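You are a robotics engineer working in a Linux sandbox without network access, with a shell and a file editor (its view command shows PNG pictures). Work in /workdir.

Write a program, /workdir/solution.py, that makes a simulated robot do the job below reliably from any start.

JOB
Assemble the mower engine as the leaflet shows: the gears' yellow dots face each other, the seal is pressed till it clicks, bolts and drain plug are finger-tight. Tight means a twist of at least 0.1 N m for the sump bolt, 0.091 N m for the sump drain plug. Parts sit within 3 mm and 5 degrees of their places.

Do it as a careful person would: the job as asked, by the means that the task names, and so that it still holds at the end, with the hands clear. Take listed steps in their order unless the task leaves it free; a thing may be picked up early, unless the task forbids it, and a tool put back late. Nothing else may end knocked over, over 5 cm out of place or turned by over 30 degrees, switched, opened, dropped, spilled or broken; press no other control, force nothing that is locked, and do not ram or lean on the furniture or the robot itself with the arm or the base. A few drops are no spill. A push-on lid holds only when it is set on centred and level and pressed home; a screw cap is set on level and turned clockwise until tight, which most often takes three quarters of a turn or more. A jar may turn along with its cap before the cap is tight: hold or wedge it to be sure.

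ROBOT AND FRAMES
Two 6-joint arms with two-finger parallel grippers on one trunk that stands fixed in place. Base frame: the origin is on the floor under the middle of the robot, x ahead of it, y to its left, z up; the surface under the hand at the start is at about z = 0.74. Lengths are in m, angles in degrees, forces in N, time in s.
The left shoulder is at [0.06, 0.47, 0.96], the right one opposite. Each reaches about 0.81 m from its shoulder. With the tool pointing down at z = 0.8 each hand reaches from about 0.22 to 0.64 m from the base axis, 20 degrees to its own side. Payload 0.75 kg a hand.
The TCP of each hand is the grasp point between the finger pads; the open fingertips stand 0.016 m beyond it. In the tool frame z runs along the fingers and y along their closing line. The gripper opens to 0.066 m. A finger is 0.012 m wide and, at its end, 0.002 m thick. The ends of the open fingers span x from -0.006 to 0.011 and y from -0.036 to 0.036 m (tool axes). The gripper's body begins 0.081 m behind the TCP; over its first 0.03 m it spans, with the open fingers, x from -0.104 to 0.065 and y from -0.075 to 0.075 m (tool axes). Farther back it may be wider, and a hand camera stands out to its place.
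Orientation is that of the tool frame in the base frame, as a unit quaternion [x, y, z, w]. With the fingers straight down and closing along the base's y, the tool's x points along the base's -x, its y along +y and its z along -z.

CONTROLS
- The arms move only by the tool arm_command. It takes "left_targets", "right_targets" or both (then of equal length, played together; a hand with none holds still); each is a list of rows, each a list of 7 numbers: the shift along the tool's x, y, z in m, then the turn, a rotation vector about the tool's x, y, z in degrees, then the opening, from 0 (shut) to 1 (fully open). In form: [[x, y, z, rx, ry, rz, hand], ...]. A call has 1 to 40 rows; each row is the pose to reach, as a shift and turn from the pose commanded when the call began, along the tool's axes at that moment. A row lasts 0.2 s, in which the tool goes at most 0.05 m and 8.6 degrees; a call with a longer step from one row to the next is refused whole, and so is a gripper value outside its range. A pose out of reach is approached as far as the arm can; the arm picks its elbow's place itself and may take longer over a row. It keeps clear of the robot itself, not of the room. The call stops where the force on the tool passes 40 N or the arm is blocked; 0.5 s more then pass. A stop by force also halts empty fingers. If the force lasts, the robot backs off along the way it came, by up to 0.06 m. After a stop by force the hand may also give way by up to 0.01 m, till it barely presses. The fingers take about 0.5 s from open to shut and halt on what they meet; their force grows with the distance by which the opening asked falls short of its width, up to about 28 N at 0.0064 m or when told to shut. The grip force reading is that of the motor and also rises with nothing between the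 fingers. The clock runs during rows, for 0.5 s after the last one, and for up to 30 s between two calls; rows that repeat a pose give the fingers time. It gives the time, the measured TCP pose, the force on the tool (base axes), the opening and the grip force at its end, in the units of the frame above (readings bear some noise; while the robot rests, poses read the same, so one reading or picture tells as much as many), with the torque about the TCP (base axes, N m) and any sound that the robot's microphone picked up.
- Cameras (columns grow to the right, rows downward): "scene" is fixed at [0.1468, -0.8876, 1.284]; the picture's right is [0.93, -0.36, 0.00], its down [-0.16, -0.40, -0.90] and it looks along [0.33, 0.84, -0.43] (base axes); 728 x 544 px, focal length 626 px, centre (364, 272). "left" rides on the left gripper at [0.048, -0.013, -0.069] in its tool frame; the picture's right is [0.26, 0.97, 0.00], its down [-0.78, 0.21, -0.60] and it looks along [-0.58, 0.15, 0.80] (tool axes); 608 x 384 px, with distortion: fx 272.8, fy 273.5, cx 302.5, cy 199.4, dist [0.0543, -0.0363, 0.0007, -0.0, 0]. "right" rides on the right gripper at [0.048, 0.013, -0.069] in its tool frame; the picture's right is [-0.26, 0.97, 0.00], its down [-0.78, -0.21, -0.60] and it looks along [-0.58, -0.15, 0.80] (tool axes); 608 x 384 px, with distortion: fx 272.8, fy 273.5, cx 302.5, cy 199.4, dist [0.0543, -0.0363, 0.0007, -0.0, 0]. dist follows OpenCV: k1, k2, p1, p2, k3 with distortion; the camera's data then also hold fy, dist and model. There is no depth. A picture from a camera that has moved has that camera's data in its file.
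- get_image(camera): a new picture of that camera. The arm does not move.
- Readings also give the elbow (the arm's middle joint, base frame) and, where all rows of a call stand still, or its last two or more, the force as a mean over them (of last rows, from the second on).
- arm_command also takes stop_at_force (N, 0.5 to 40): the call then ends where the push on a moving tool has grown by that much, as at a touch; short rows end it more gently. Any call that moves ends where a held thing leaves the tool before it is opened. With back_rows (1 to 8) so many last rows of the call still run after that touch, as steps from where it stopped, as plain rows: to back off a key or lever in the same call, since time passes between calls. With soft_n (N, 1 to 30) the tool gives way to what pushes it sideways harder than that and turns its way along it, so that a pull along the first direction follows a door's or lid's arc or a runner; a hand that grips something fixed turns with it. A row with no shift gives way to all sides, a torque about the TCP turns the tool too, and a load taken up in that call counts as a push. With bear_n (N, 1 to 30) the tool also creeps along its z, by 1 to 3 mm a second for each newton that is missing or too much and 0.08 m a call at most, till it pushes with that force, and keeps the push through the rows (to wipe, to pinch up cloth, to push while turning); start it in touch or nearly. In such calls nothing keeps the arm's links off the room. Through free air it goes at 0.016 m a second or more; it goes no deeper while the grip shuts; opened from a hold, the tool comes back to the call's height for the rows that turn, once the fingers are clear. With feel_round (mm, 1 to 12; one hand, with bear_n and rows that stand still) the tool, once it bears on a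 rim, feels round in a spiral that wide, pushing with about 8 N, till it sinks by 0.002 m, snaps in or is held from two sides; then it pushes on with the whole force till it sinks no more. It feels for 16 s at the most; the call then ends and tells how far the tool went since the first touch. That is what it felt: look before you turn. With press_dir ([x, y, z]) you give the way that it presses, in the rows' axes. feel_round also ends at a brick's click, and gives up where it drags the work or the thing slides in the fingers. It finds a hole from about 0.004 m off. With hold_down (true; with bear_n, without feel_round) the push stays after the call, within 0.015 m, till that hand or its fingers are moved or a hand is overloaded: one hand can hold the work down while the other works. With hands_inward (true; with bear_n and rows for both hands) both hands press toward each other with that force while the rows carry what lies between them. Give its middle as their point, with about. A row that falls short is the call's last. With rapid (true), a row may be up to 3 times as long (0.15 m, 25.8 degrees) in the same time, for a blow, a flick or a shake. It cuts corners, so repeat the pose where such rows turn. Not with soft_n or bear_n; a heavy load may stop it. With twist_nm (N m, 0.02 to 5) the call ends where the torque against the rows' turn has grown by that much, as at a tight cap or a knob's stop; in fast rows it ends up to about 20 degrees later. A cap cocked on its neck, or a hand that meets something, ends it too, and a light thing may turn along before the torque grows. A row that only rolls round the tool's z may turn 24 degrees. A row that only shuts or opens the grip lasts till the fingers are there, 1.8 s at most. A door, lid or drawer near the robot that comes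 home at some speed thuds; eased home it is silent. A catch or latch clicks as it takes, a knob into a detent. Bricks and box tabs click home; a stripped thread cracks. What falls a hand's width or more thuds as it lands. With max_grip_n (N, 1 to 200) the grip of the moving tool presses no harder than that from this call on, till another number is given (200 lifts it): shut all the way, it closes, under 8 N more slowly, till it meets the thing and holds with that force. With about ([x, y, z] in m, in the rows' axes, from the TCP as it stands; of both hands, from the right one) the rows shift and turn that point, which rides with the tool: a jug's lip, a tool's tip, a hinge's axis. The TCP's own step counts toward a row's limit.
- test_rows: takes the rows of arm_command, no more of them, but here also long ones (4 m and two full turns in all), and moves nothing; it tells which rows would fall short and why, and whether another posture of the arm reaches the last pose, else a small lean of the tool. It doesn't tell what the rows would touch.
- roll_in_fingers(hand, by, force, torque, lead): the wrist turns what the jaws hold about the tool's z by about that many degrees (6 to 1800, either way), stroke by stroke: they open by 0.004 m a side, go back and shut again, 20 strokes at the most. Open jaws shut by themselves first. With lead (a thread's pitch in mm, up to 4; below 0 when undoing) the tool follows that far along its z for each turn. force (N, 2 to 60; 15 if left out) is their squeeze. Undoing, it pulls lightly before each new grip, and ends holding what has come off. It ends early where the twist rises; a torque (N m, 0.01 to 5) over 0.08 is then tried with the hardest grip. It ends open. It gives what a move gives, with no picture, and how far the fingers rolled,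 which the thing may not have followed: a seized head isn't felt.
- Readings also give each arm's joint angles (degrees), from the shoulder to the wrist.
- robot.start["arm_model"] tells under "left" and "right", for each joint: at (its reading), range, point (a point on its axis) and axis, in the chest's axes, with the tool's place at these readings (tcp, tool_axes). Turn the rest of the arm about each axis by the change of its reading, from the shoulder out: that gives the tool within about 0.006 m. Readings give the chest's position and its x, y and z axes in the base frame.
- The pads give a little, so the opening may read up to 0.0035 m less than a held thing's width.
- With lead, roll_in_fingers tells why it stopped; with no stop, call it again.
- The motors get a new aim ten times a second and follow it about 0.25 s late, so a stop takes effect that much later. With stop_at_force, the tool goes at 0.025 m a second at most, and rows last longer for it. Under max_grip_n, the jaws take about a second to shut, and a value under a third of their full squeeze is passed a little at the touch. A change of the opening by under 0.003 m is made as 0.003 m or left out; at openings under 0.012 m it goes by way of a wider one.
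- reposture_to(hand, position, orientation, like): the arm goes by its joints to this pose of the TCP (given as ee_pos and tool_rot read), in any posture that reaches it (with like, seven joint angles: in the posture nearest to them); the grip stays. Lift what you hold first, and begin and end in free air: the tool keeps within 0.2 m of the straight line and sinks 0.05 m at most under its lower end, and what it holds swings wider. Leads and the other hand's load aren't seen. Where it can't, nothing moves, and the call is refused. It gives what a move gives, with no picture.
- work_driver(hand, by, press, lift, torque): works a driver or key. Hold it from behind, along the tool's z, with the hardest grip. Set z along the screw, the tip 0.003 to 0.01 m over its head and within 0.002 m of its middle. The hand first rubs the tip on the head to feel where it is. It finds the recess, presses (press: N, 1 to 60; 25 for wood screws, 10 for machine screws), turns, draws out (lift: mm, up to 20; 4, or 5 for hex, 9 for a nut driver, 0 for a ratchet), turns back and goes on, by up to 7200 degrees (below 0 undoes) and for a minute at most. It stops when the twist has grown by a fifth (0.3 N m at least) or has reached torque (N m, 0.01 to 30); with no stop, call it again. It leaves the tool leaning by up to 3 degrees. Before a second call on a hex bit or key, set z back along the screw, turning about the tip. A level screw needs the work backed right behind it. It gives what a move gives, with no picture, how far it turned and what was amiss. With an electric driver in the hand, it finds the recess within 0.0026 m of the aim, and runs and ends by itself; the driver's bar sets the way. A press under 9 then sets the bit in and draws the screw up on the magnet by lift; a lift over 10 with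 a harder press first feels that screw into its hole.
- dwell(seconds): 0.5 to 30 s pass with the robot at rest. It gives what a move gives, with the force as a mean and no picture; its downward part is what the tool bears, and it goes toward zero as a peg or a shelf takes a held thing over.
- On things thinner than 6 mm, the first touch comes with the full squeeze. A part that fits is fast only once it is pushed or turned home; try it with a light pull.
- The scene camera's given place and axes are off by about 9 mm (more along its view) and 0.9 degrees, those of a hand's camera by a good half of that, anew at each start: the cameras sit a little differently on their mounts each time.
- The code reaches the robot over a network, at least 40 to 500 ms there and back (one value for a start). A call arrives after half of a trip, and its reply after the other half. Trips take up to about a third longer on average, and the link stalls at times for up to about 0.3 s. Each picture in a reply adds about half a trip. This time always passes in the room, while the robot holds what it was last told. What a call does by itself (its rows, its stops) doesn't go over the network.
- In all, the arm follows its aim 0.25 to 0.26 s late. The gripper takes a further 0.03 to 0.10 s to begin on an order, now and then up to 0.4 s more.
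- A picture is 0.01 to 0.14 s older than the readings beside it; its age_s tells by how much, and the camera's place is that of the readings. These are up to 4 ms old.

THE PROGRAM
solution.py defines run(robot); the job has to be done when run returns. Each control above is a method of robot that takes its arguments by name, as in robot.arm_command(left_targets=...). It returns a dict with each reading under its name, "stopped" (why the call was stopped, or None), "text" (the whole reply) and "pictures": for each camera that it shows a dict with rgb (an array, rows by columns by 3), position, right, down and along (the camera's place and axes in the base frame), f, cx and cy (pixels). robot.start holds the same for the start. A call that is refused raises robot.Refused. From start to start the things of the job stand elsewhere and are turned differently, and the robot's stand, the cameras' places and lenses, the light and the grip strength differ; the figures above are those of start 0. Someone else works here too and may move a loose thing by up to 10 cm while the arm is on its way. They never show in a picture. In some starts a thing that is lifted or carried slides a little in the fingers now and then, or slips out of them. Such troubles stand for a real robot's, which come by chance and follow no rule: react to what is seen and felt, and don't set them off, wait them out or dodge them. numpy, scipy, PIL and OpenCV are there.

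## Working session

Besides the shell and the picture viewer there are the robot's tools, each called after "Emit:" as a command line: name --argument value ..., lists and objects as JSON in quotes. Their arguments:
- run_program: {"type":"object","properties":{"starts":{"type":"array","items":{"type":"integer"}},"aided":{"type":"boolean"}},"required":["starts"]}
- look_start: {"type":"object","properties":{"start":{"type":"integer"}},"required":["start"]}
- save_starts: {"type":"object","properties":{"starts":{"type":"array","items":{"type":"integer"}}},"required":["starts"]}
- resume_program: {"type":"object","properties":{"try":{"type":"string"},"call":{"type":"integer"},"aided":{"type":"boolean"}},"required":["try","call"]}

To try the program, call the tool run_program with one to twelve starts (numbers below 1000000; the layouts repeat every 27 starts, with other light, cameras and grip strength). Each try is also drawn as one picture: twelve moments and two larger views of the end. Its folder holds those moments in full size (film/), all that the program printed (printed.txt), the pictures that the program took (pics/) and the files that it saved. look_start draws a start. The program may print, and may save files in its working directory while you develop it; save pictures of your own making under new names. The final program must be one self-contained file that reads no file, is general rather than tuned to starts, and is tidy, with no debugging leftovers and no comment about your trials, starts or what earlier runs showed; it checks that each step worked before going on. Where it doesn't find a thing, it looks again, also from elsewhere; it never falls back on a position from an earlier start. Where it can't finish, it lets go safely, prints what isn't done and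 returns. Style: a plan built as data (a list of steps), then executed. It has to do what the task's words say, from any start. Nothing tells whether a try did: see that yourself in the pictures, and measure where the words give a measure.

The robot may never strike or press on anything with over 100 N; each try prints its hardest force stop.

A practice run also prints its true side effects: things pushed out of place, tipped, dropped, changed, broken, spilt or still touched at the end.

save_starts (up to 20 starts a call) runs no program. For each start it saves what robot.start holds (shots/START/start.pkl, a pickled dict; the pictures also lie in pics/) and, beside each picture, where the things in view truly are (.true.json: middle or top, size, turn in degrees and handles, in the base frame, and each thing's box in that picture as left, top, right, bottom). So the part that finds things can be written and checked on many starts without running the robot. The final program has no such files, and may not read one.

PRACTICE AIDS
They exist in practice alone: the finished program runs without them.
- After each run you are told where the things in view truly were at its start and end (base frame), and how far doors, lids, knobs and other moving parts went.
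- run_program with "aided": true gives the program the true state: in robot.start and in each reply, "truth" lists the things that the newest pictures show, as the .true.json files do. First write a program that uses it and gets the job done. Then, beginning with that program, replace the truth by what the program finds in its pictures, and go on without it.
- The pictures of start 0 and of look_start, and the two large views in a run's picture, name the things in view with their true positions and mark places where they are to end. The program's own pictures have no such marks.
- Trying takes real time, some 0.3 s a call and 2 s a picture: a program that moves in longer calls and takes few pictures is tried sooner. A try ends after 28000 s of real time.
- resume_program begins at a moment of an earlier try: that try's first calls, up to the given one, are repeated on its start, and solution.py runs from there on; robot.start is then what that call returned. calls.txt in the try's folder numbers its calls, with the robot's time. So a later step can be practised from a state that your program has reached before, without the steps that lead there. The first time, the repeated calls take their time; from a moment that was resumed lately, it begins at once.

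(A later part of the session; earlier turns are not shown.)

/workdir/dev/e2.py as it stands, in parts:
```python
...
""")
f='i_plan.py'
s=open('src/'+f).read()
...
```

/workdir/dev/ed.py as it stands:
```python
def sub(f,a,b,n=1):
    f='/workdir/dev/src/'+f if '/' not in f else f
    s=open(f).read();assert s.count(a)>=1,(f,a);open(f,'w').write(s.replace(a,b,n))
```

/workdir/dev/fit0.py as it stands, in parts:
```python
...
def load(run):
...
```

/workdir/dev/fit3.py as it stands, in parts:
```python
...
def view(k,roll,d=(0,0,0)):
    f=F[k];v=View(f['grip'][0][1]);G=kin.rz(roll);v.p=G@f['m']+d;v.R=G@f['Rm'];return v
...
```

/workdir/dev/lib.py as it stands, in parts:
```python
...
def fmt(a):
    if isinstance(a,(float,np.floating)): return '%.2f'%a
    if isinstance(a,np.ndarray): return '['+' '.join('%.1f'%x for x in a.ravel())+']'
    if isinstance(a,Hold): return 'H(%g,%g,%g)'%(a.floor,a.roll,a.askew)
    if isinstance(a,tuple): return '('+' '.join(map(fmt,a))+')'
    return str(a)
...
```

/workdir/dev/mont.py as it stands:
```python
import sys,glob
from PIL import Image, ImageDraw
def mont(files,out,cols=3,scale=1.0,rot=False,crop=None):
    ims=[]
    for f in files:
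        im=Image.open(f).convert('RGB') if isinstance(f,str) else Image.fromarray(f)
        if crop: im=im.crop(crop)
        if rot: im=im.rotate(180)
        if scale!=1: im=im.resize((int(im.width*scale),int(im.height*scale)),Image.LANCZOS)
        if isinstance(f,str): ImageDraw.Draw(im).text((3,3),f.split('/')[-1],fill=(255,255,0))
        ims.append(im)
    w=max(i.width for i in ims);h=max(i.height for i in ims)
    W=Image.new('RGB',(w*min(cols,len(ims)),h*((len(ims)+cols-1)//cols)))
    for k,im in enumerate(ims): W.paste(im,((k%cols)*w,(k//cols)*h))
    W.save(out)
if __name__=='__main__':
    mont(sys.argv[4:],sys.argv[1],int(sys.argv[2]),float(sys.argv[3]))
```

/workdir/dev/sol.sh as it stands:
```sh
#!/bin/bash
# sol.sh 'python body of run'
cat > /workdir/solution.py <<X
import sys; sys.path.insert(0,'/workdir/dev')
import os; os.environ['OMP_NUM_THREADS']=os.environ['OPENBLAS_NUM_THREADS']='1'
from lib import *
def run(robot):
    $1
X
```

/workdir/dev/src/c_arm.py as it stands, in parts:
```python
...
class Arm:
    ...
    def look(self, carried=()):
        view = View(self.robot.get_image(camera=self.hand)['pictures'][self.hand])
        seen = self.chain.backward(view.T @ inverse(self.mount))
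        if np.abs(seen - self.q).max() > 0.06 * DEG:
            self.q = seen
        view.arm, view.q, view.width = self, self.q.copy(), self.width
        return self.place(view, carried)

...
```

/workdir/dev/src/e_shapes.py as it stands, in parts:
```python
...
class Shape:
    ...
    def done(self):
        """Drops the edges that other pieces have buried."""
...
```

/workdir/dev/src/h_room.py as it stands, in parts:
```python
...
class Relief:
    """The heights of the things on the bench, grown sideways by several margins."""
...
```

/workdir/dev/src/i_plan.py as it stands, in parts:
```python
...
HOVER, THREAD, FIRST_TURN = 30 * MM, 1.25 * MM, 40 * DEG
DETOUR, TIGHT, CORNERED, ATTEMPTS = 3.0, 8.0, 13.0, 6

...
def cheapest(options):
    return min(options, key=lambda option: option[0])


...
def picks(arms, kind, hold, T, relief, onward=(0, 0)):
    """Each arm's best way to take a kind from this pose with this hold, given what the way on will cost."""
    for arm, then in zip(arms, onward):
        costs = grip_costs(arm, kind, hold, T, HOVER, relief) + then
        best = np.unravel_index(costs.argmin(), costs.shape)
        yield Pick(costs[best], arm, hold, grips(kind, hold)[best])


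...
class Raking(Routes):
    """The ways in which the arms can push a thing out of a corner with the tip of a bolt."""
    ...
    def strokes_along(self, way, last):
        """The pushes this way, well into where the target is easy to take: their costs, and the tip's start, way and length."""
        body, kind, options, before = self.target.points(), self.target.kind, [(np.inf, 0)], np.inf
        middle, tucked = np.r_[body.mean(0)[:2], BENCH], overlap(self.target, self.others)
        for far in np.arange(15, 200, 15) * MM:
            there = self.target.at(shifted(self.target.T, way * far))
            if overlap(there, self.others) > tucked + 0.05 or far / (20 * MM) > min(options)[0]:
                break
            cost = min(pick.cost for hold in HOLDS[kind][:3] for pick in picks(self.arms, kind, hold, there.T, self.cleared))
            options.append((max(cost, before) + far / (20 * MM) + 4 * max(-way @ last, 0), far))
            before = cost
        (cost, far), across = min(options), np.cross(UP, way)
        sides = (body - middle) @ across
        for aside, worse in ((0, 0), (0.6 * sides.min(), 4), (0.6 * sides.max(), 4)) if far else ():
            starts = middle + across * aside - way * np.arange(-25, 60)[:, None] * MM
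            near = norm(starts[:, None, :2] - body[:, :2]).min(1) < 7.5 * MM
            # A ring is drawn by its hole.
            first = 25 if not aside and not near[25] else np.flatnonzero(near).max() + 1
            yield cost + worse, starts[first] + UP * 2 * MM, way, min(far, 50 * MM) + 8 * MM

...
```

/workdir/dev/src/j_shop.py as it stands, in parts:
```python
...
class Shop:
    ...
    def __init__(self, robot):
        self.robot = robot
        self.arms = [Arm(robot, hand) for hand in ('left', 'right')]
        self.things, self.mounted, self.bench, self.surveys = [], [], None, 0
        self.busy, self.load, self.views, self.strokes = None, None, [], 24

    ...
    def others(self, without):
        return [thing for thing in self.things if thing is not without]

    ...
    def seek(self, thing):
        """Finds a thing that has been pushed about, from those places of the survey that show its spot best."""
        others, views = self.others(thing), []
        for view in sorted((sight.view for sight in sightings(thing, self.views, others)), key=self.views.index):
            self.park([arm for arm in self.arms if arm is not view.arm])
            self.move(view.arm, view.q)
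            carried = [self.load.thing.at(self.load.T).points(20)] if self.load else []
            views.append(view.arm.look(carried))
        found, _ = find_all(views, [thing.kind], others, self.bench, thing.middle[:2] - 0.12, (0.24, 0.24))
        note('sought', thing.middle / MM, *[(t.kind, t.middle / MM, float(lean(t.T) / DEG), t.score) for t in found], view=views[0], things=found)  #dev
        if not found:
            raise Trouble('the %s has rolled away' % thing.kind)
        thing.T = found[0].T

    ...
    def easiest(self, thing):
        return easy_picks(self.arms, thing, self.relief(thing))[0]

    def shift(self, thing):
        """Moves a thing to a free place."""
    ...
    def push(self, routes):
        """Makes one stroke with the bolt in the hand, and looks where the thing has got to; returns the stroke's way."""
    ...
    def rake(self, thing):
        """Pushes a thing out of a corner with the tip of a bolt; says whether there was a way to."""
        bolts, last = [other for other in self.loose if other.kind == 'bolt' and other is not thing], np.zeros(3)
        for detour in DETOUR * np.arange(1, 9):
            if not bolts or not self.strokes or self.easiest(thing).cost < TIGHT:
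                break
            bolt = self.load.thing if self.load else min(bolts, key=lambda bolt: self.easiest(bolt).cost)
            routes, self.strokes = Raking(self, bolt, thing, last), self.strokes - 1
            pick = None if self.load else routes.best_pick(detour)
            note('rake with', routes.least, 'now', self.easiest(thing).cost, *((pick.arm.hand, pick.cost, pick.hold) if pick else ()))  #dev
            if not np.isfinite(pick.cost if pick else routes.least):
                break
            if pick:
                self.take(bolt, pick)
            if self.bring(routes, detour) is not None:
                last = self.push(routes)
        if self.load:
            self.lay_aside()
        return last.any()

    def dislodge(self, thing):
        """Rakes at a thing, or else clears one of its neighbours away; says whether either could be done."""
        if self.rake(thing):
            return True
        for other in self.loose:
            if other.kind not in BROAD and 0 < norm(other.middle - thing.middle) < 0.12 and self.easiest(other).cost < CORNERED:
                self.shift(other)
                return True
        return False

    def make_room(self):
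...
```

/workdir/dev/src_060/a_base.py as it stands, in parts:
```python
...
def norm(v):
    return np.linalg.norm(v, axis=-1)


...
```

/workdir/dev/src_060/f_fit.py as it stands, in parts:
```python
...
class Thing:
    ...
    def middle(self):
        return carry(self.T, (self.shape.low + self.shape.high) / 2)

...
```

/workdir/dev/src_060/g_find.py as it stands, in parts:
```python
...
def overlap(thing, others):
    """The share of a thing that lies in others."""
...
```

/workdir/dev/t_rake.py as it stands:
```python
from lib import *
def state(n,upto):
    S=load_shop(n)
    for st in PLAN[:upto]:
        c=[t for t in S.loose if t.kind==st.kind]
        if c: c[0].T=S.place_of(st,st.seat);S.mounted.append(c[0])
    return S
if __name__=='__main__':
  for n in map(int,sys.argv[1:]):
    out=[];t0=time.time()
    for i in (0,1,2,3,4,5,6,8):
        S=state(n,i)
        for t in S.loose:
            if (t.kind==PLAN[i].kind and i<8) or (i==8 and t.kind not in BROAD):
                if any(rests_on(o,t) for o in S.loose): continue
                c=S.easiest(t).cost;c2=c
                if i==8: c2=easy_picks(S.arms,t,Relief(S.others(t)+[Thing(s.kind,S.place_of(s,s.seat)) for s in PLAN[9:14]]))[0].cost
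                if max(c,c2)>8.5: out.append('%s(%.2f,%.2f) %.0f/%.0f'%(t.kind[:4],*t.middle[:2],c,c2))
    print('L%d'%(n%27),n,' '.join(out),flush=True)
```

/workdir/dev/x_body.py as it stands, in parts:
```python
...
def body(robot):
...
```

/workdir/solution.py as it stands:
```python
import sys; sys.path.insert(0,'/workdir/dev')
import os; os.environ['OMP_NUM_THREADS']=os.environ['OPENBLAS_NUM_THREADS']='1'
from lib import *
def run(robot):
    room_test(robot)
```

View /workdir/v/a.png

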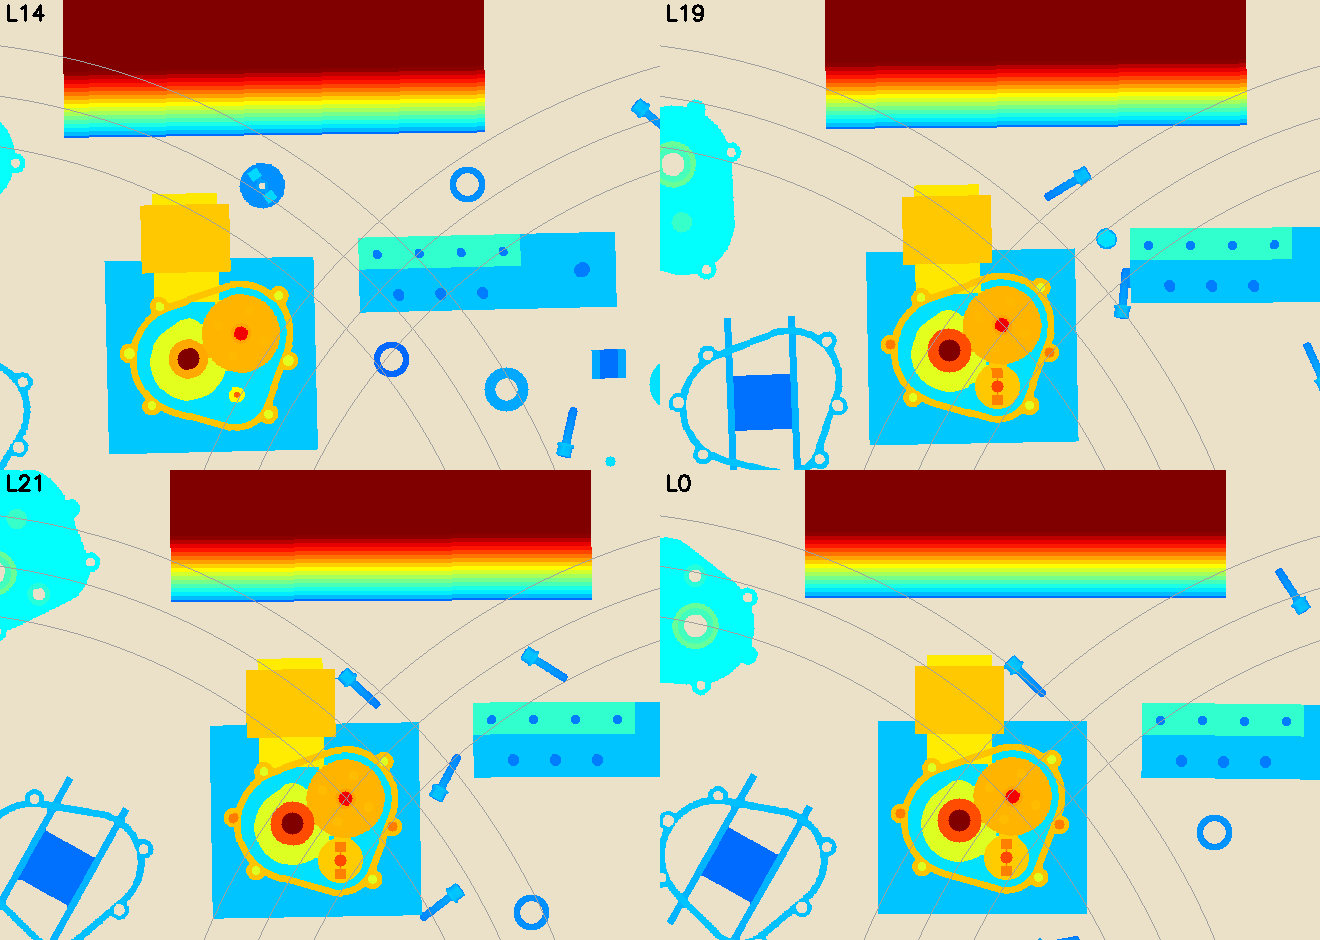

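```bash
cd /workdir/dev; python - <<'X'
from ed import sub
sub('i_plan.py',"""        middle, tucked = np.r_[body.mean(0)[:2], BENCH], overlap(self.target, self.others)
""","""        middle, tucked, toil = np.r_[body.mean(0)[:2], BENCH], overlap(self.target, self.others), 4 * max(-way @ last, 0)
""")
sub('i_plan.py',"""            if overlap(there, self.others) > tucked + 0.05 or far / (20 * MM) > min(options)[0]:
                break
""","""            grazing = max(overlap(there, self.others) - tucked, 0)
            toil += 0.75 + 12 * grazing
            if grazing > 0.25 or toil > min(options)[0]:
                break
""")
sub('i_plan.py',"max(cost, before) + far / (20 * MM) + 4 * max(-way @ last, 0), far","max(cost, before) + toil, far")
X
export OMP_NUM_THREADS=1; python - <<'X'
from t_rake import *
for n,i,k,p in ((14,2,'governor gear',(.614,.117)),(37,5,'bearing',(.577,-.033)),(44,8,'seal',(.597,0)),(42,8,'seal',(.577,.078))):
    S=state(n,i);t=min([t for t in S.loose if t.kind==k],key=lambda t:norm(t.middle[:2]-p));O=S.others(t);R=Relief(O);h=HOLDS[k][0]
    print(n,k,[(pt,fmt(cheapest(picks(S.arms,k,h._replace(pitches=(pt,)),t.T,R)).cost),fmt(cheapest(picks(S.arms,k,h._replace(pitches=(pt,)),t.T,None)).cost)) for pt in range(30,56,4)])
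X
python t_rake2.py 14:2 44:8
```

```text
14 governor gear [(30, 'inf', '1.74'), (34, 'inf', '1.94'), (38, 'inf', '2.63'), (42, 'inf', '3.35'), (46, 'inf', '4.27'), (50, 'inf', '4.97'), (54, 'inf', '5.54')]
37 bearing [(30, 'inf', '2.79'), (34, 'inf', '2.50'), (38, 'inf', '2.62'), (42, 'inf', '3.41'), (46, 'inf', '4.07'), (50, 'inf', '4.71'), (54, 'inf', '5.44')]
44 seal [(30, 'inf', 'inf'), (34, 'inf', 'inf'), (38, 'inf', '5.47'), (42, 'inf', '5.07'), (46, 'inf', '5.08'), (50, 'inf', '5.79'), (54, 'inf', '6.61')]
42 seal [(30, 'inf', '1.47'), (34, 'inf', '1.85'), (38, 'inf', '2.52'), (42, 'inf', '3.25'), (46, 'inf', '3.92'), (50, 'inf', '4.60'), (54, 'inf', '5.29')]
L14 governor gear [613.8 117.2 749.5] now inf later inf
   strokes (14.07 [15.0 56.0 0.0]) (18.07 [15.0 56.0 0.0]) (18.07 [15.0 56.0 0.0])
   least 21.6 pick right 21.00 H(40.3,0,0) t 2 0 ['[19.1 20.6 19.3 16.9 16.6 16.6]', '[]']
L17 seal [597.2 2.1 744.0] now inf later inf
   strokes (6.10 [-0.0 -58.0 0.0]) (6.23 [-15.0 -56.0 0.0]) (6.52 [13.7 -51.2 0.0]) (7.36 [26.5 -45.9 0.0]) (8.57 [-29.0 -50.2 0.0])
   least 14.9 pick right 14.40 H(40.3,0,0) t 3 0 ['[27.2 26.7]', '[16.1 12.4 11.3 9.9 10.8 12.2]']
   push 12.2 [596.7 1.6 739.7] [-0.0 -58.0 0.0] bolt lean 18 tool slant 42
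L17 bolt [622.9 68.4 746.3] now inf later inf
   strokes (13.21 [15.0 56.0 0.0]) (13.69 [-15.0 -56.0 0.0]) (13.77 [-0.0 -58.0 0.0]) (14.37 [-29.0 -50.2 0.0]) (14.48 [15.0 -56.0 0.0])
   least 34.6 pick left 31.11 H(40.3,0,0) t 3 0 ['[40.4 42.1 34.1 33.9 29.6]', '[]']
   push 29.5 [636.7 93.3 740.1] [-14.5 -25.1 0.0] bolt lean 30 tool slant 34
```

```bash
cd /workdir/dev; sed -i 's/LOG\[.cap.\]=420/LOG["cap"]=480/' lib.py; cat ../solution.py | tail -2
```

```text
def run(robot):
    room_test(robot)
```

Emit:
run_program --starts '[14,42,44,19]' --aided true

```text
start 14: the program ran to its end; ended at 177 s after 88 calls; force stops 0; side effects: en bolt2 is still touched; picture: runs/063_start14/film.png
truly, at the start (base frame, m): timing gear middle [0.354, -0.015, 0.747], turned -43.0 degrees; camshaft middle [0.529, -0.21, 0.783], turned -39.0 degrees; governor gear middle [0.608, 0.105, 0.749], turned -157.0 degrees; governor sleeve middle [0.301, -0.005, 0.749], turned -30.0 degrees; thrust washer middle [0.442, -0.018, 0.741], turned 10.0 degrees; ball bearing middle [0.41, -0.132, 0.746], turned 139.0 degrees; dowel pin middle [0.302, -0.243, 0.75], turned 70.0 degrees; dowel pin middle [0.337, -0.235, 0.75], turned -74.0 degrees; sump gasket middle [0.38, 0.432, 0.755], turned -102.0 degrees; sump cover middle [0.659, 0.446, 0.76], turned -140.0 degrees; drive pulley middle [0.413, -0.302, 0.751], turned 114.0 degrees; oil seal middle [0.615, -0.096, 0.744], turned 142.0 degrees; sump drain plug middle [0.3, -0.163, 0.75], turned -99.0 degrees; sump bolt middle [0.678, -0.284, 0.746], turned -75.0 degrees; sump bolt middle [0.367, -0.194, 0.746], turned -70.0 degrees; sump bolt middle [0.297, -0.078, 0.747], turned -80.0 degrees
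truly, at the end (base frame, m): timing gear middle [0.35, 0.015, 0.747], turned -44.0 degrees; camshaft middle [0.529, -0.21, 0.783], turned -39.0 degrees; governor gear middle [0.56, 0.041, 0.749], turned 180.0 degrees; governor sleeve middle [0.301, -0.005, 0.749], turned -30.0 degrees; thrust washer middle [0.442, -0.018, 0.741], turned 10.0 degrees; ball bearing middle [0.41, -0.132, 0.746], turned 139.0 degrees; dowel pin middle [0.302, -0.243, 0.75], turned 70.0 degrees; dowel pin middle [0.337, -0.235, 0.75], turned -74.0 degrees; sump gasket middle [0.38, 0.432, 0.755], turned -102.0 degrees; sump cover middle [0.659, 0.446, 0.76], turned -140.0 degrees; drive pulley middle [0.413, -0.302, 0.751], turned 114.0 degrees; oil seal middle [0.615, -0.096, 0.744], turned 142.0 degrees; sump drain plug middle [0.3, -0.163, 0.75], turned -99.0 degrees; sump bolt middle [0.678, -0.284, 0.746], turned -75.0 degrees; sump bolt middle [0.302, 0.526, 1.011], turned 130.0 degrees; sump bolt middle [0.297, -0.078, 0.747], turned -80.0 degrees

start 42: the program ran to its end; ended at 497 s after 250 calls; force stops 0; side effects: en bolt4 is still touched; picture: runs/063_start42/film.png
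truly, at the start (base frame, m): timing gear middle [0.314, 0.118, 0.747], turned -176.0 degrees; camshaft middle [0.575, -0.094, 0.778], turned -120.0 degrees; governor gear middle [0.313, -0.214, 0.749], turned 164.0 degrees; governor sleeve middle [0.394, -0.058, 0.749], turned -141.0 degrees; thrust washer middle [0.67, -0.311, 0.741], turned -1.0 degrees; ball bearing middle [0.365, -0.142, 0.746], turned 162.0 degrees; dowel pin middle [0.502, -0.316, 0.75], turned 87.0 degrees; dowel pin middle [0.439, -0.076, 0.75], turned -130.0 degrees; sump gasket middle [0.398, 0.389, 0.755], turned -97.0 degrees; sump cover middle [0.652, 0.433, 0.76], turned 40.0 degrees; drive pulley middle [0.354, -0.306, 0.751], turned 75.0 degrees; oil seal middle [0.577, 0.075, 0.744], turned -122.0 degrees; sump drain plug middle [0.502, -0.366, 0.75], turned -92.0 degrees; sump bolt middle [0.639, 0.082, 0.746], turned -49.0 degrees; sump bolt middle [0.614, 0.0, 0.747], turned -14.0 degrees; sump bolt middle [0.677, -0.214, 0.747], turned -138.0 degrees
truly, at the end (base frame, m): timing gear middle [0.314, 0.118, 0.747], turned -176.0 degrees; camshaft middle [0.575, -0.094, 0.778], turned -120.0 degrees; governor gear middle [0.313, -0.214, 0.749], turned 164.0 degrees; governor sleeve middle [0.394, -0.058, 0.749], turned -141.0 degrees; thrust washer middle [0.67, -0.311, 0.741], turned -1.0 degrees; ball bearing middle [0.365, -0.142, 0.746], turned 162.0 degrees; dowel pin middle [0.502, -0.316, 0.75], turned 87.0 degrees; dowel pin middle [0.439, -0.076, 0.75], turned -130.0 degrees; sump cover middle [0.652, 0.433, 0.76], turned 40.0 degrees; drive pulley middle [0.354, -0.306, 0.751], turned 75.0 degrees; oil seal middle [0.577, 0.075, 0.744], turned -122.0 degrees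; sump drain plug middle [0.502, -0.366, 0.75], turned -92.0 degrees; sump bolt middle [0.566, -0.011, 0.746], turned -86.0 degrees; sump bolt middle [0.677, -0.214, 0.747], turned -138.0 degrees; sump bolt middle [0.311, 0.516, 1.001], turned 147.0 degrees; bolt rack middle [0.524, -0.174, 0.756], turned -88.0 degrees

start 44: the program ran to its end; ended at 934 s after 481 calls; force stops 0; side effects: none; picture: runs/063_start44/film.png
truly, at the start (base frame, m): timing gear middle [0.419, -0.081, 0.747], turned 10.0 degrees; camshaft middle [0.564, -0.369, 0.778], turned 19.0 degrees; governor gear middle [0.444, -0.229, 0.749], turned -7.0 degrees; governor sleeve middle [0.391, -0.324, 0.749], turned 133.0 degrees; thrust washer middle [0.314, -0.139, 0.741], turned -79.0 degrees; ball bearing middle [0.347, -0.214, 0.746], turned 52.0 degrees; dowel pin middle [0.417, -0.284, 0.75], turned 127.0 degrees; dowel pin middle [0.306, -0.317, 0.75], turned -116.0 degrees; sump gasket middle [0.456, 0.326, 0.755], turned -80.0 degrees; sump cover middle [0.744, 0.378, 0.76], turned 151.0 degrees; drive pulley middle [0.431, -0.149, 0.751], turned 80.0 degrees; oil seal middle [0.593, -0.003, 0.744], turned 109.0 degrees; sump drain plug middle [0.62, -0.253, 0.75], turned 166.0 degrees; sump bolt middle [0.434, 0.194, 0.747], turned 136.0 degrees; sump bolt middle [0.335, -0.067, 0.746], turned -102.0 degrees; sump bolt middle [0.383, -0.384, 0.747], turned 0.0 degrees
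truly, at the end (base frame, m): timing gear middle [0.419, -0.081, 0.747], turned 10.0 degrees; camshaft middle [0.564, -0.369, 0.778], turned 19.0 degrees; governor gear middle [0.444, -0.229, 0.749], turned -7.0 degrees; governor sleeve middle [0.391, -0.324, 0.749], turned 133.0 degrees; thrust washer middle [0.314, -0.139, 0.741], turned -79.0 degrees; ball bearing middle [0.347, -0.214, 0.746], turned 52.0 degrees; dowel pin middle [0.417, -0.284, 0.75], turned 127.0 degrees; dowel pin middle [0.306, -0.317, 0.75], turned -116.0 degrees; sump gasket middle [0.456, 0.326, 0.755], turned -80.0 degrees; sump cover middle [0.744, 0.378, 0.76], turned 151.0 degrees; drive pulley middle [0.431, -0.149, 0.751], turned 80.0 degrees; oil seal middle [0.592, -0.051, 0.744], turned 102.0 degrees; sump drain plug middle [0.62, -0.253, 0.75], turned 166.0 degrees; sump bolt middle [0.434, 0.194, 0.747], turned 136.0 degrees; sump bolt middle [0.321, 0.479, 0.746], turned 139.0 degrees; sump bolt middle [0.383, -0.384, 0.747], turned 0.0 degrees
Trouble: the bolt is not in the fingers.

start 19: the program ran to its end; ended at 185 s after 74 calls; force stops 0; side effects: none; picture: runs/063_start19/film.png
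truly, at the start (base frame, m): timing gear middle [0.618, -0.257, 0.747], turned 175.0 degrees; camshaft middle [0.716, -0.349, 0.778], turned -129.0 degrees; governor gear middle [0.411, -0.219, 0.749], turned 62.0 degrees; governor sleeve middle [0.322, -0.151, 0.749], turned 139.0 degrees; thrust washer middle [0.408, -0.112, 0.753], turned -151.0 degrees; ball bearing middle [0.409, -0.119, 0.746], turned -88.0 degrees; dowel pin middle [0.586, -0.149, 0.75], turned -93.0 degrees; dowel pin middle [0.381, -0.053, 0.75], turned -140.0 degrees; sump gasket middle [0.393, 0.276, 0.755], turned -88.0 degrees; sump cover middle [0.613, 0.363, 0.76], turned 163.0 degrees; drive pulley middle [0.362, -0.36, 0.751], turned 66.0 degrees; oil seal middle [0.296, -0.033, 0.744], turned 105.0 degrees; sump bolt middle [0.294, -0.271, 0.746], turned 87.0 degrees; sump bolt middle [0.501, -0.089, 0.746], turned -62.0 degrees; sump bolt middle [0.426, -0.282, 0.747], turned 24.0 degrees; sump bolt middle [0.608, -0.034, 0.747], turned 122.0 degrees
truly, at the end (base frame, m): timing gear middle [0.618, -0.257, 0.747], turned 175.0 degrees; camshaft middle [0.716, -0.349, 0.778], turned -129.0 degrees; governor gear middle [0.411, -0.219, 0.749], turned 62.0 degrees; governor sleeve middle [0.322, -0.151, 0.749], turned 139.0 degrees; thrust washer middle [0.305, 0.028, 0.741], turned 15.0 degrees; ball bearing middle [0.409, -0.119, 0.746], turned -88.0 degrees; dowel pin middle [0.586, -0.149, 0.75], turned -93.0 degrees; dowel pin middle [0.381, -0.053, 0.75], turned -140.0 degrees; sump gasket middle [0.393, 0.276, 0.755], turned -88.0 degrees; sump cover middle [0.613, 0.363, 0.76], turned 163.0 degrees; drive pulley middle [0.362, -0.36, 0.751], turned 66.0 degrees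; oil seal middle [0.296, -0.033, 0.744], turned 105.0 degrees; sump drain plug middle [0.555, -0.073, 0.75], turned -154.0 degrees; sump bolt middle [0.332, -0.271, 0.746], turned -108.0 degrees; sump bolt middle [0.501, -0.089, 0.746], turned -62.0 degrees; sump bolt middle [0.426, -0.282, 0.747], turned 24.0 degrees
```

```bash
cd /workdir/dev; for n in 14 42 44 19; do echo "## $n"; grep -v "haul\|bear \|stock\|measure\|shut\|at grip\|recognise\|behind\|slid" ../runs/063_start$n/log.txt | cut -c1-150; done
```

```text
## 14
   4     9 ===== 0 room
   4     9 hemmed in (governor gear [613.8 117.2 749.5] inf)
   4     9 rake with 16.25 now inf right 16.06 H(40.3,0,0)
  19    35 down [0.4 0.5 0.3 0.2 -0.1 0.2]
  23    40 rake with 16.25 now inf left 12.99 H(40.3,0,0)
  37    73 stroke of 11.64 [634.4 138.7 740.1] [-41.0 -41.0 0.0] 27.10 34.00
  44    83 raked [-1.1 -2.7 0.7 -0.1 0.1 -0.2] [3.5 -2.3 -1.7] #11
  60   118 sought [578.4 81.8 749.5] (governor gear [569.3 94.8 749.6] 0.00 0.90) #13
  60   118 rake with 16.52 now inf
  68   139 stroke of 10.99 [576.4 124.2 740.1] [-13.7 -51.2 0.0] 27.57 26.00
  74   148 raked [-1.1 -1.2 0.0 -0.2 0.3 -0.1] [-6.0 5.1 0.0] #18
  88   177 FAIL ^^^^^^^^^^^^^^^
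  File "/workdir/dev/src/c_arm.py", line 289, in place
    view.hide([*carried, *(carry(view.tool, corners) for corners in finger_corners(view.width))])
    ~~~~~~~~~^^^^^^^^^^^^^^^^^^^^^^^^^^^^^^^^^^^^^^^^^^^^^^^^^^^^^^^^^^^^^^^^^^^^^^^^^^^^^^^^^^^^
  File "/workdir/dev/src/b_camera.py", line 35, in hide
    cv2.fillConvexPoly(self.hidden, cv2.convexHull(np.round(self.project(ahead)).astype(np.int32)), 1)
    ~~~~~~~~~~~~~~~~~~^^^^^^^^^^^^^^^^^^^^^^^^^^^^^^^^^^^^^^^^^^^^^^^^^^^^^^^^^^^^^^^^^^^^^^^^^^^^^^^^
cv2.error: OpenCV(4.12.0) /io/opencv/modules/imgproc/src/drawing.cpp:2404: error: (-215:Assertion failed) points.checkVector(2, CV_32S) >= 0 in functi


## 42
   4     9 ===== 0 room
   4     9 hemmed in (seal [576.9 77.6 743.9] inf) (bolt [639.6 85.0 746.1] inf) (bolt [614.0 3.5 747.7] inf)
   4     9 rake with inf now inf left inf H(40.3,0,0)
   4     9 rake with 19.86 now inf right 24.62 H(40.3,0,0)
  20    38 down [0.6 0.9 0.1 -0.1 -0.2 0.4]
  24    43 rake with 19.86 now inf left 21.55 H(40.3,0,0)
  42    78 stroke of 17.09 [643.9 58.3 738.7] [0.0 29.0 0.0] 1.29 42.00
  49    86 raked [-0.1 2.7 -0.6 0.1 0.2 0.2] [8.7 -5.9 -2.2] #13
  65   118 sought [639.6 106.0 746.1] (bolt [637.9 86.0 745.6] 81.86 0.92) #15
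  65   118 rake with 19.65 now inf
  69   134 stroke of 14.88 [648.0 81.4 738.8] [-15.0 56.0 0.0] 13.38 34.00
  79   145 raked [-0.2 2.0 -1.1 0.4 0.1 0.0] [8.0 -5.2 -2.2] #18
  95   178 sought [624.9 134.3 745.6] (bolt [634.3 112.0 747.4] 83.57 0.76) #20
  95   178 rake with 17.63 now inf
  99   195 stroke of 12.51 [621.7 111.7 739.2] [15.0 56.0 0.0] 17.73 26.00
 107   205 raked [1.0 3.3 -0.8 0.0 0.1 0.1] [10.4 -6.1 -0.6] #23
 123   237 sought [647.3 160.3 747.4] (bolt [641.9 154.1 747.2] 82.00 0.93) #25
 123   237 rake with 13.60 now 9.51
 127   253 stroke of 8.85 [652.5 150.5 739.1] [-15.0 56.0 0.0] 7.88 34.00
 137   264 raked [-0.8 3.8 -0.6 -0.0 0.1 0.4] [7.8 -3.4 -1.0] #28
 153   300 sought [628.9 202.4 747.2] (bolt [631.2 159.7 747.1] 81.46 0.96) #30
 159   318 down [-0.9 0.2 -0.1 0.0 0.3 0.1]
 162   322 hemmed in (seal [576.9 77.6 743.9] inf) (bolt [614.0 3.5 747.7] inf)
 162   322 rake with inf now inf left inf H(40.3,0,0)
 180   359 down [-1.0 0.6 -1.0 0.2 0.4 -0.1]
 184   364 hemmed in (seal [576.9 77.6 743.9] inf) (bolt [614.0 3.5 747.7] inf)
 184   364 rake with inf now inf left inf H(40.3,0,0)
 184   364 rake with 18.58 now inf left 17.17 H(40.3,0,0)
 201   404 stroke of 13.76 [623.3 13.1 738.7] [-56.0 -15.0 0.0] 1.79 42.00
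 207   412 raked [-0.5 2.0 -0.5 0.3 0.3 0.2] [5.8 -6.1 -3.0] #44
 223   443 sought [565.7 -9.4 747.7] (bolt [593.6 -3.0 745.5] 84.37 0.84) #46
 223   443 rake with 17.61 now inf
 227   460 stroke of 13.59 [593.4 -12.0 738.7] [-58.0 0.0 0.0] 1.78 42.00
 240   474 raked [-3.7 -1.4 -0.7 0.2 0.2 -0.2] [6.3 -6.8 -2.8] #49
 250   497 FAIL ^^^^^^^^^^^^^^^
  File "/workdir/dev/src/c_arm.py", line 289, in place
    view.hide([*carried, *(carry(view.tool, corners) for corners in finger_corners(view.width))])
    ~~~~~~~~~^^^^^^^^^^^^^^^^^^^^^^^^^^^^^^^^^^^^^^^^^^^^^^^^^^^^^^^^^^^^^^^^^^^^^^^^^^^^^^^^^^^^
  File "/workdir/dev/src/b_camera.py", line 35, in hide
    cv2.fillConvexPoly(self.hidden, cv2.convexHull(np.round(self.project(ahead)).astype(np.int32)), 1)
    ~~~~~~~~~~~~~~~~~~^^^^^^^^^^^^^^^^^^^^^^^^^^^^^^^^^^^^^^^^^^^^^^^^^^^^^^^^^^^^^^^^^^^^^^^^^^^^^^^^
cv2.error: OpenCV(4.12.0) /io/opencv/modules/imgproc/src/drawing.cpp:2404: error: (-215:Assertion failed) points.checkVector(2, CV_32S) >= 0 in functi


## 44
   4     9 ===== 0 room
   4     9 hemmed in (seal [597.2 2.1 744.0] inf) (bolt [622.9 68.4 746.3] inf)
   4     9 rake with 14.91 now inf right 14.40 H(40.3,0,0)
  17    36 stroke of 12.22 [596.8 1.6 739.5] [-0.0 -58.0 0.0] 17.65 42.00
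  26    47 raked [0.5 -3.2 -0.9 -0.3 0.2 -0.1] [7.9 5.7 -2.6] #6
  44    87 sought [597.2 -47.9 744.0] (seal [597.1 -45.6 744.1] 0.00 0.88) #8
  48    97 down [0.8 -0.3 0.2 -0.0 -0.3 -0.1]
  51   102 hemmed in (bolt [622.9 68.4 746.3] inf)
  51   102 rake with 29.19 now inf right 28.48 H(40.3,0,0)
  66   129 down [-0.3 0.6 0.9 -0.1 0.1 -0.1]
  70   133 rake with 29.19 now inf left 25.31 H(40.3,0,0)
  91   173 down [1.0 -1.1 -0.4 -0.0 -0.5 0.0]
  95   178 rake with 29.19 now inf left 25.27 H(40.3,0,0)
 108   198 stroke of 21.35 [636.7 93.3 739.8] [-14.5 -25.1 0.0] 29.80 34.00
 116   207 raked [-0.4 -2.7 -0.4 -0.4 0.3 -0.2] [-8.0 5.3 2.6] #26
 132   241 sought [612.4 50.3 746.3] (bolt [611.6 45.7 747.8] 81.17 0.99) #28
 132   241 rake with 41.42 now inf
 138   262 down [-0.7 -0.1 -0.3 -0.2 -0.1 0.1]
 142   267 rake with 41.42 now inf right 43.15 H(40.3,0,0)
 160   309 stroke of 31.32 [598.0 43.6 739.4] [15.0 -56.0 0.0] 29.97 50.00
 171   322 raked [1.2 -3.3 -1.5 -0.1 0.1 -0.4] [6.6 5.2 -3.6] #38
 189   362 sought [624.5 -2.6 747.8] (bolt [616.9 43.8 746.3] 82.71 0.95) #40
 189   362 rake with 34.22 now inf
 191   374 stroke of 28.59 [608.2 12.2 738.4] [7.5 28.0 0.0] 12.81 50.00
 201   384 raked [-2.1 1.6 -2.0 -0.1 -0.1 0.2] [-7.9 -7.2 1.6] #43
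 219   424 sought [622.4 64.1 746.3] (bolt [621.3 67.7 747.2] 80.58 0.75) #45
 219   424 rake with 44.55 now inf
 234   456 down [5.3 -10.6 -26.6 -1.9 1.2 -0.9]
 238   461 rake with 44.55 now inf left 41.38 H(40.3,0,0)
 251   488 TROUBLE the bolt is not in the fingers
 324   629 found
 324   629 hemmed in (bolt [621.5 67.9 746.5] inf)
 324   629 rake with 41.93 now inf left 42.70 H(40.3,0,0)
 339   659 stroke of 35.84 [617.4 97.3 739.3] [-0.0 -29.0 0.0] 43.07 42.00
 350   672 raked [-1.7 -1.6 -0.8 -0.1 0.3 -0.3] [-8.7 4.4 2.0] #60
 368   708 sought [621.5 46.9 746.5] (bolt [626.8 64.2 746.8] 82.93 0.84) #63
 368   708 rake with 37.91 now inf
 374   729 stroke of 23.45 [640.5 88.0 739.3] [-14.5 -25.1 0.0] 22.00 34.00
 385   742 raked [-0.8 -0.2 -1.7 -0.1 0.2 -0.1] [-9.3 7.0 1.2] #67
 401   775 sought [616.3 46.1 746.8] (bolt [612.9 39.2 747.3] 82.36 1.01) #69
 401   775 rake with 30.92 now inf
 407   797 stroke of 46.73 [594.0 13.1 740.8] [14.5 25.1 0.0] 31.98 34.00
 422   813 raked [0.4 2.3 -0.9 0.4 0.0 0.1] [0.6 -2.6 -2.1] #73
 440   849 sought [623.4 57.4 747.3] (bolt [627.1 59.2 746.6] 82.01 0.87) #76
 440   849 rake with 42.51 now inf
 444   866 stroke of 23.70 [639.7 86.1 739.5] [-14.5 -25.1 0.0] 24.58 34.00
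 456   879 raked [-1.8 -0.3 -2.8 0.0 0.2 -0.1] [-2.7 3.6 0.8] #79
 472   912 sought [616.6 41.0 746.6] (bolt [627.5 50.6 747.0] 81.17 0.95) #81
 472   912 rake with inf now inf
 478   929 down [-0.7 -0.2 0.1 0.1 -0.1 0.2]
 481   934 hemmed in (bolt [627.5 50.6 747.0] inf)
 481   934 rake with inf now inf left inf H(40.3,0,0)
 481   934 CAPPED
 481   934 FAIL v/src/j_shop.py", line 168, in move
    if not arm.follow(path, opening=fingers):
           ~~~~~~~~~~^^^^^^^^^^^^^^^^^^^^^^^
  File "/workdir/dev/src/c_arm.py", line 135, in follow
    ran = self.send(aims, **options)
  File "/workdir/dev/src/c_arm.py", line 106, in send
    self.reply = self.read(self.robot.arm_command(**{self.hand + '_targets': rows}, **options))
                           ~~~~~~~~~~~~~~~~~~~~~~^^^^^^^^^^^^^^^^^^^^^^^^^^^^^^^^^^^^^^^^^^^^^
  File "/workdir/dev/lib.py", line 75, in call
    if LOG['calls']>LOG.get('cap',2300): note('CAPPED');raise SystemError('capped')
                                                        ^^^^^^^^^^^^^^^^^^^^^^^^^^^
SystemError: capped

## 19
   4    10 ===== 0 room
   4    10 hemmed in (washer [413.4 -106.8 752.8] 0.15) (bolt [614.1 -27.2 745.9] 15.33)
  11    27 touch [-0.2 -0.3 -1.3 0.2 0.0 0.1] [-3.5 -4.3 3.8]
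  22    51 down [0.0 0.1 -0.4 0.2 -0.1 -0.1]
  26    57 hemmed in (bolt [614.1 -27.2 745.9] 15.33)
  26    57 rake with 17.69 now 15.33 right 19.44 H(40.3,0,0)
  38    90 stroke of 20.27 [598.6 -2.1 740.8] [12.7 -21.9 0.0] 35.42 50.00
  46   102 raked [3.6 -3.6 0.3 -0.2 -0.0 -0.1] [8.6 7.7 -2.3] #11
  66   156 sought [622.7 -42.2 745.9] (bolt [614.9 -40.0 746.5] 83.10 0.92) #14
  70   166 down [-0.3 -0.8 -0.3 -0.0 -0.0 -0.0]
  73   172 ===== end (camshaft [723.9 -342.2 777.9] 6.27) (bolt [614.9 -40.0 746.5] 7.89)
```

```bash
cd /workdir/dev; python - <<'X'
from ed import sub
sub('j_shop.py',"if self.load else []\n            views.append(view.arm.look(carried))","if self.load and self.load.arm is view.arm else []\n            views.append(view.arm.look(carried))")
sub('j_shop.py',"""            routes, self.strokes = Raking(self, bolt, thing, last), self.strokes - 1
""","""            routes = Raking(self, bolt, thing, last)
""")
sub('j_shop.py',"""            if not np.isfinite(pick.cost if pick else routes.least):
                break
""","""            if (pick.cost if pick else routes.least) > HOPELESS:
                break
""")
sub('j_shop.py',"""                last = self.push(routes)
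""","""                self.strokes -= 1
                last = self.push(routes)
""")
sub('j_shop.py',"None, None, [], 24","None, None, [], 16")
sub('j_shop.py','''        """Rakes at a thing, or else clears one of its neighbours away; says whether either could be done."""
        if self.rake(thing):
            return True
        for other in self.loose:
            if other.kind not in BROAD and 0 < norm(other.middle - thing.middle) < 0.12 and self.easiest(other).cost < CORNERED:
                self.shift(other)
                return True
        return False
''','''        """Rakes at a thing, or else clears a neighbour away, or else the thing itself; says whether any of it could be done."""
        if self.rake(thing):
            return True
        near = [other for other in self.loose if other.kind not in BROAD and 0 < norm(other.middle - thing.middle) < 0.12]
        for other in [*near, thing]:
            if self.easiest(other).cost < (HOPELESS if other is thing else CORNERED):
                self.shift(other)
                return True
        return False
''')
sub('i_plan.py',"DETOUR, TIGHT, CORNERED, ATTEMPTS = 3.0, 8.0, 13.0, 6","""# Costs: of a stop on the bench, and of grips that are better avoided, likely to fail and not worth a try.
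DETOUR, TIGHT, CORNERED, HOPELESS = 3.0, 8.0, 13.0, 36.0
ATTEMPTS = 6""")
X
for d in ../runs/060_*; do tail -1 $d/log.txt; done; cat t_grip.py | head -30; export OMP_NUM_THREADS=1; time (python t_grip.py 44 > /tmp/a.txt 2>&1 & python t_grip.py 52 > /tmp/b.txt 2>&1; wait); cat /tmp/a.txt /tmp/b.txt | cut -c1-400
```

```text
1668  2839 ===== end
1342  2613 ===== end
1763  3524 ===== end
1523  2939 ===== end
1446  2595 ===== end
1782  3996 ===== end
1440  2583 ===== end
1208  2725 ===== end
from lib import *
for n in map(int,sys.argv[1:]):
    S=load_shop(n);t=time.time();todo=list(S.things);out=[]
    for st in PLAN:
        c=[k for k in todo if k.kind==st.kind]
        if not c: continue
        _,th,RT=cheapest([(RT.best_pick(DETOUR).cost,th,RT) for th in c for RT in [Routes(S,st,th)]]);todo.remove(th);o=st.kind[:4]+' '
        for k in range(3):
            det=DETOUR*(1+3*k);P=RT.best_pick(det)
            if not np.isfinite(P.cost): o+='FAIL(%.2f,%.2f)'%tuple(th.middle[:2]);break
            o+='%s%.0f%s/%.0f'%(P.arm.hand[0],np.arccos(-(th.T@P.grip)[2,2])/DEG,'(%d,%d)'%(P.hold.floor,P.hold.askew) if P.hold.cost else '',P.cost)
            g=squared(P.grip,P.hold);c0=RT.seating(P.arm,g,P.hold)[0]
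            if c0<RT.least+det: break
            c1,T=RT.stopover(P.arm,g,P.hold)
            if c0<c1+det: o+='!';break
            if not np.isfinite(c1): o+='NOSPOT';break
            th.T=T;o+='>'
        out.append(o+' '*int(P.cost>7));th.T=S.place_of(st,st.seat)
    print(n,' '.join(x.strip() for x in out if '>' in x or 'FAIL' in x or 'NOSP' in x or x[-1]==' '),'t%.0f'%(time.time()-t))
44 timi r0/3>l0/0 wash r0/3>l0/0 bear r0/3>l0/0 dowe r0/4>l0/1 cove l45/16>l5/0 bolt r32/7 bolt r32/9 bolt l14(19,0)/12>l43/7 bolt FAIL(0.62,0.07) seal FAIL(0.60,0.00) pull r0/3>l0/0 t19
52 gask l30/9! cove l40/27>l35/11 bolt r33/8 bolt r8/11>l43/6 bolt r9/12>r33/7 t17
real	0m19.561s
user	0m35.691s
sys	0m1.218s
```

```bash
cd /workdir/dev; grep "pick cover\|pick gasket" ../runs/060_start52/log.txt; ./sol.sh "drive(robot)"; cp -r src src_064
```

```text
 335   560 pick gasket left 9.09 H(-1.5,0,0) 30.03
 369   624 pick cover left 26.74 H(27,0,0) 40.00
 473  1228 pick cover left 11.18 H(27,0,0) 35.00
```

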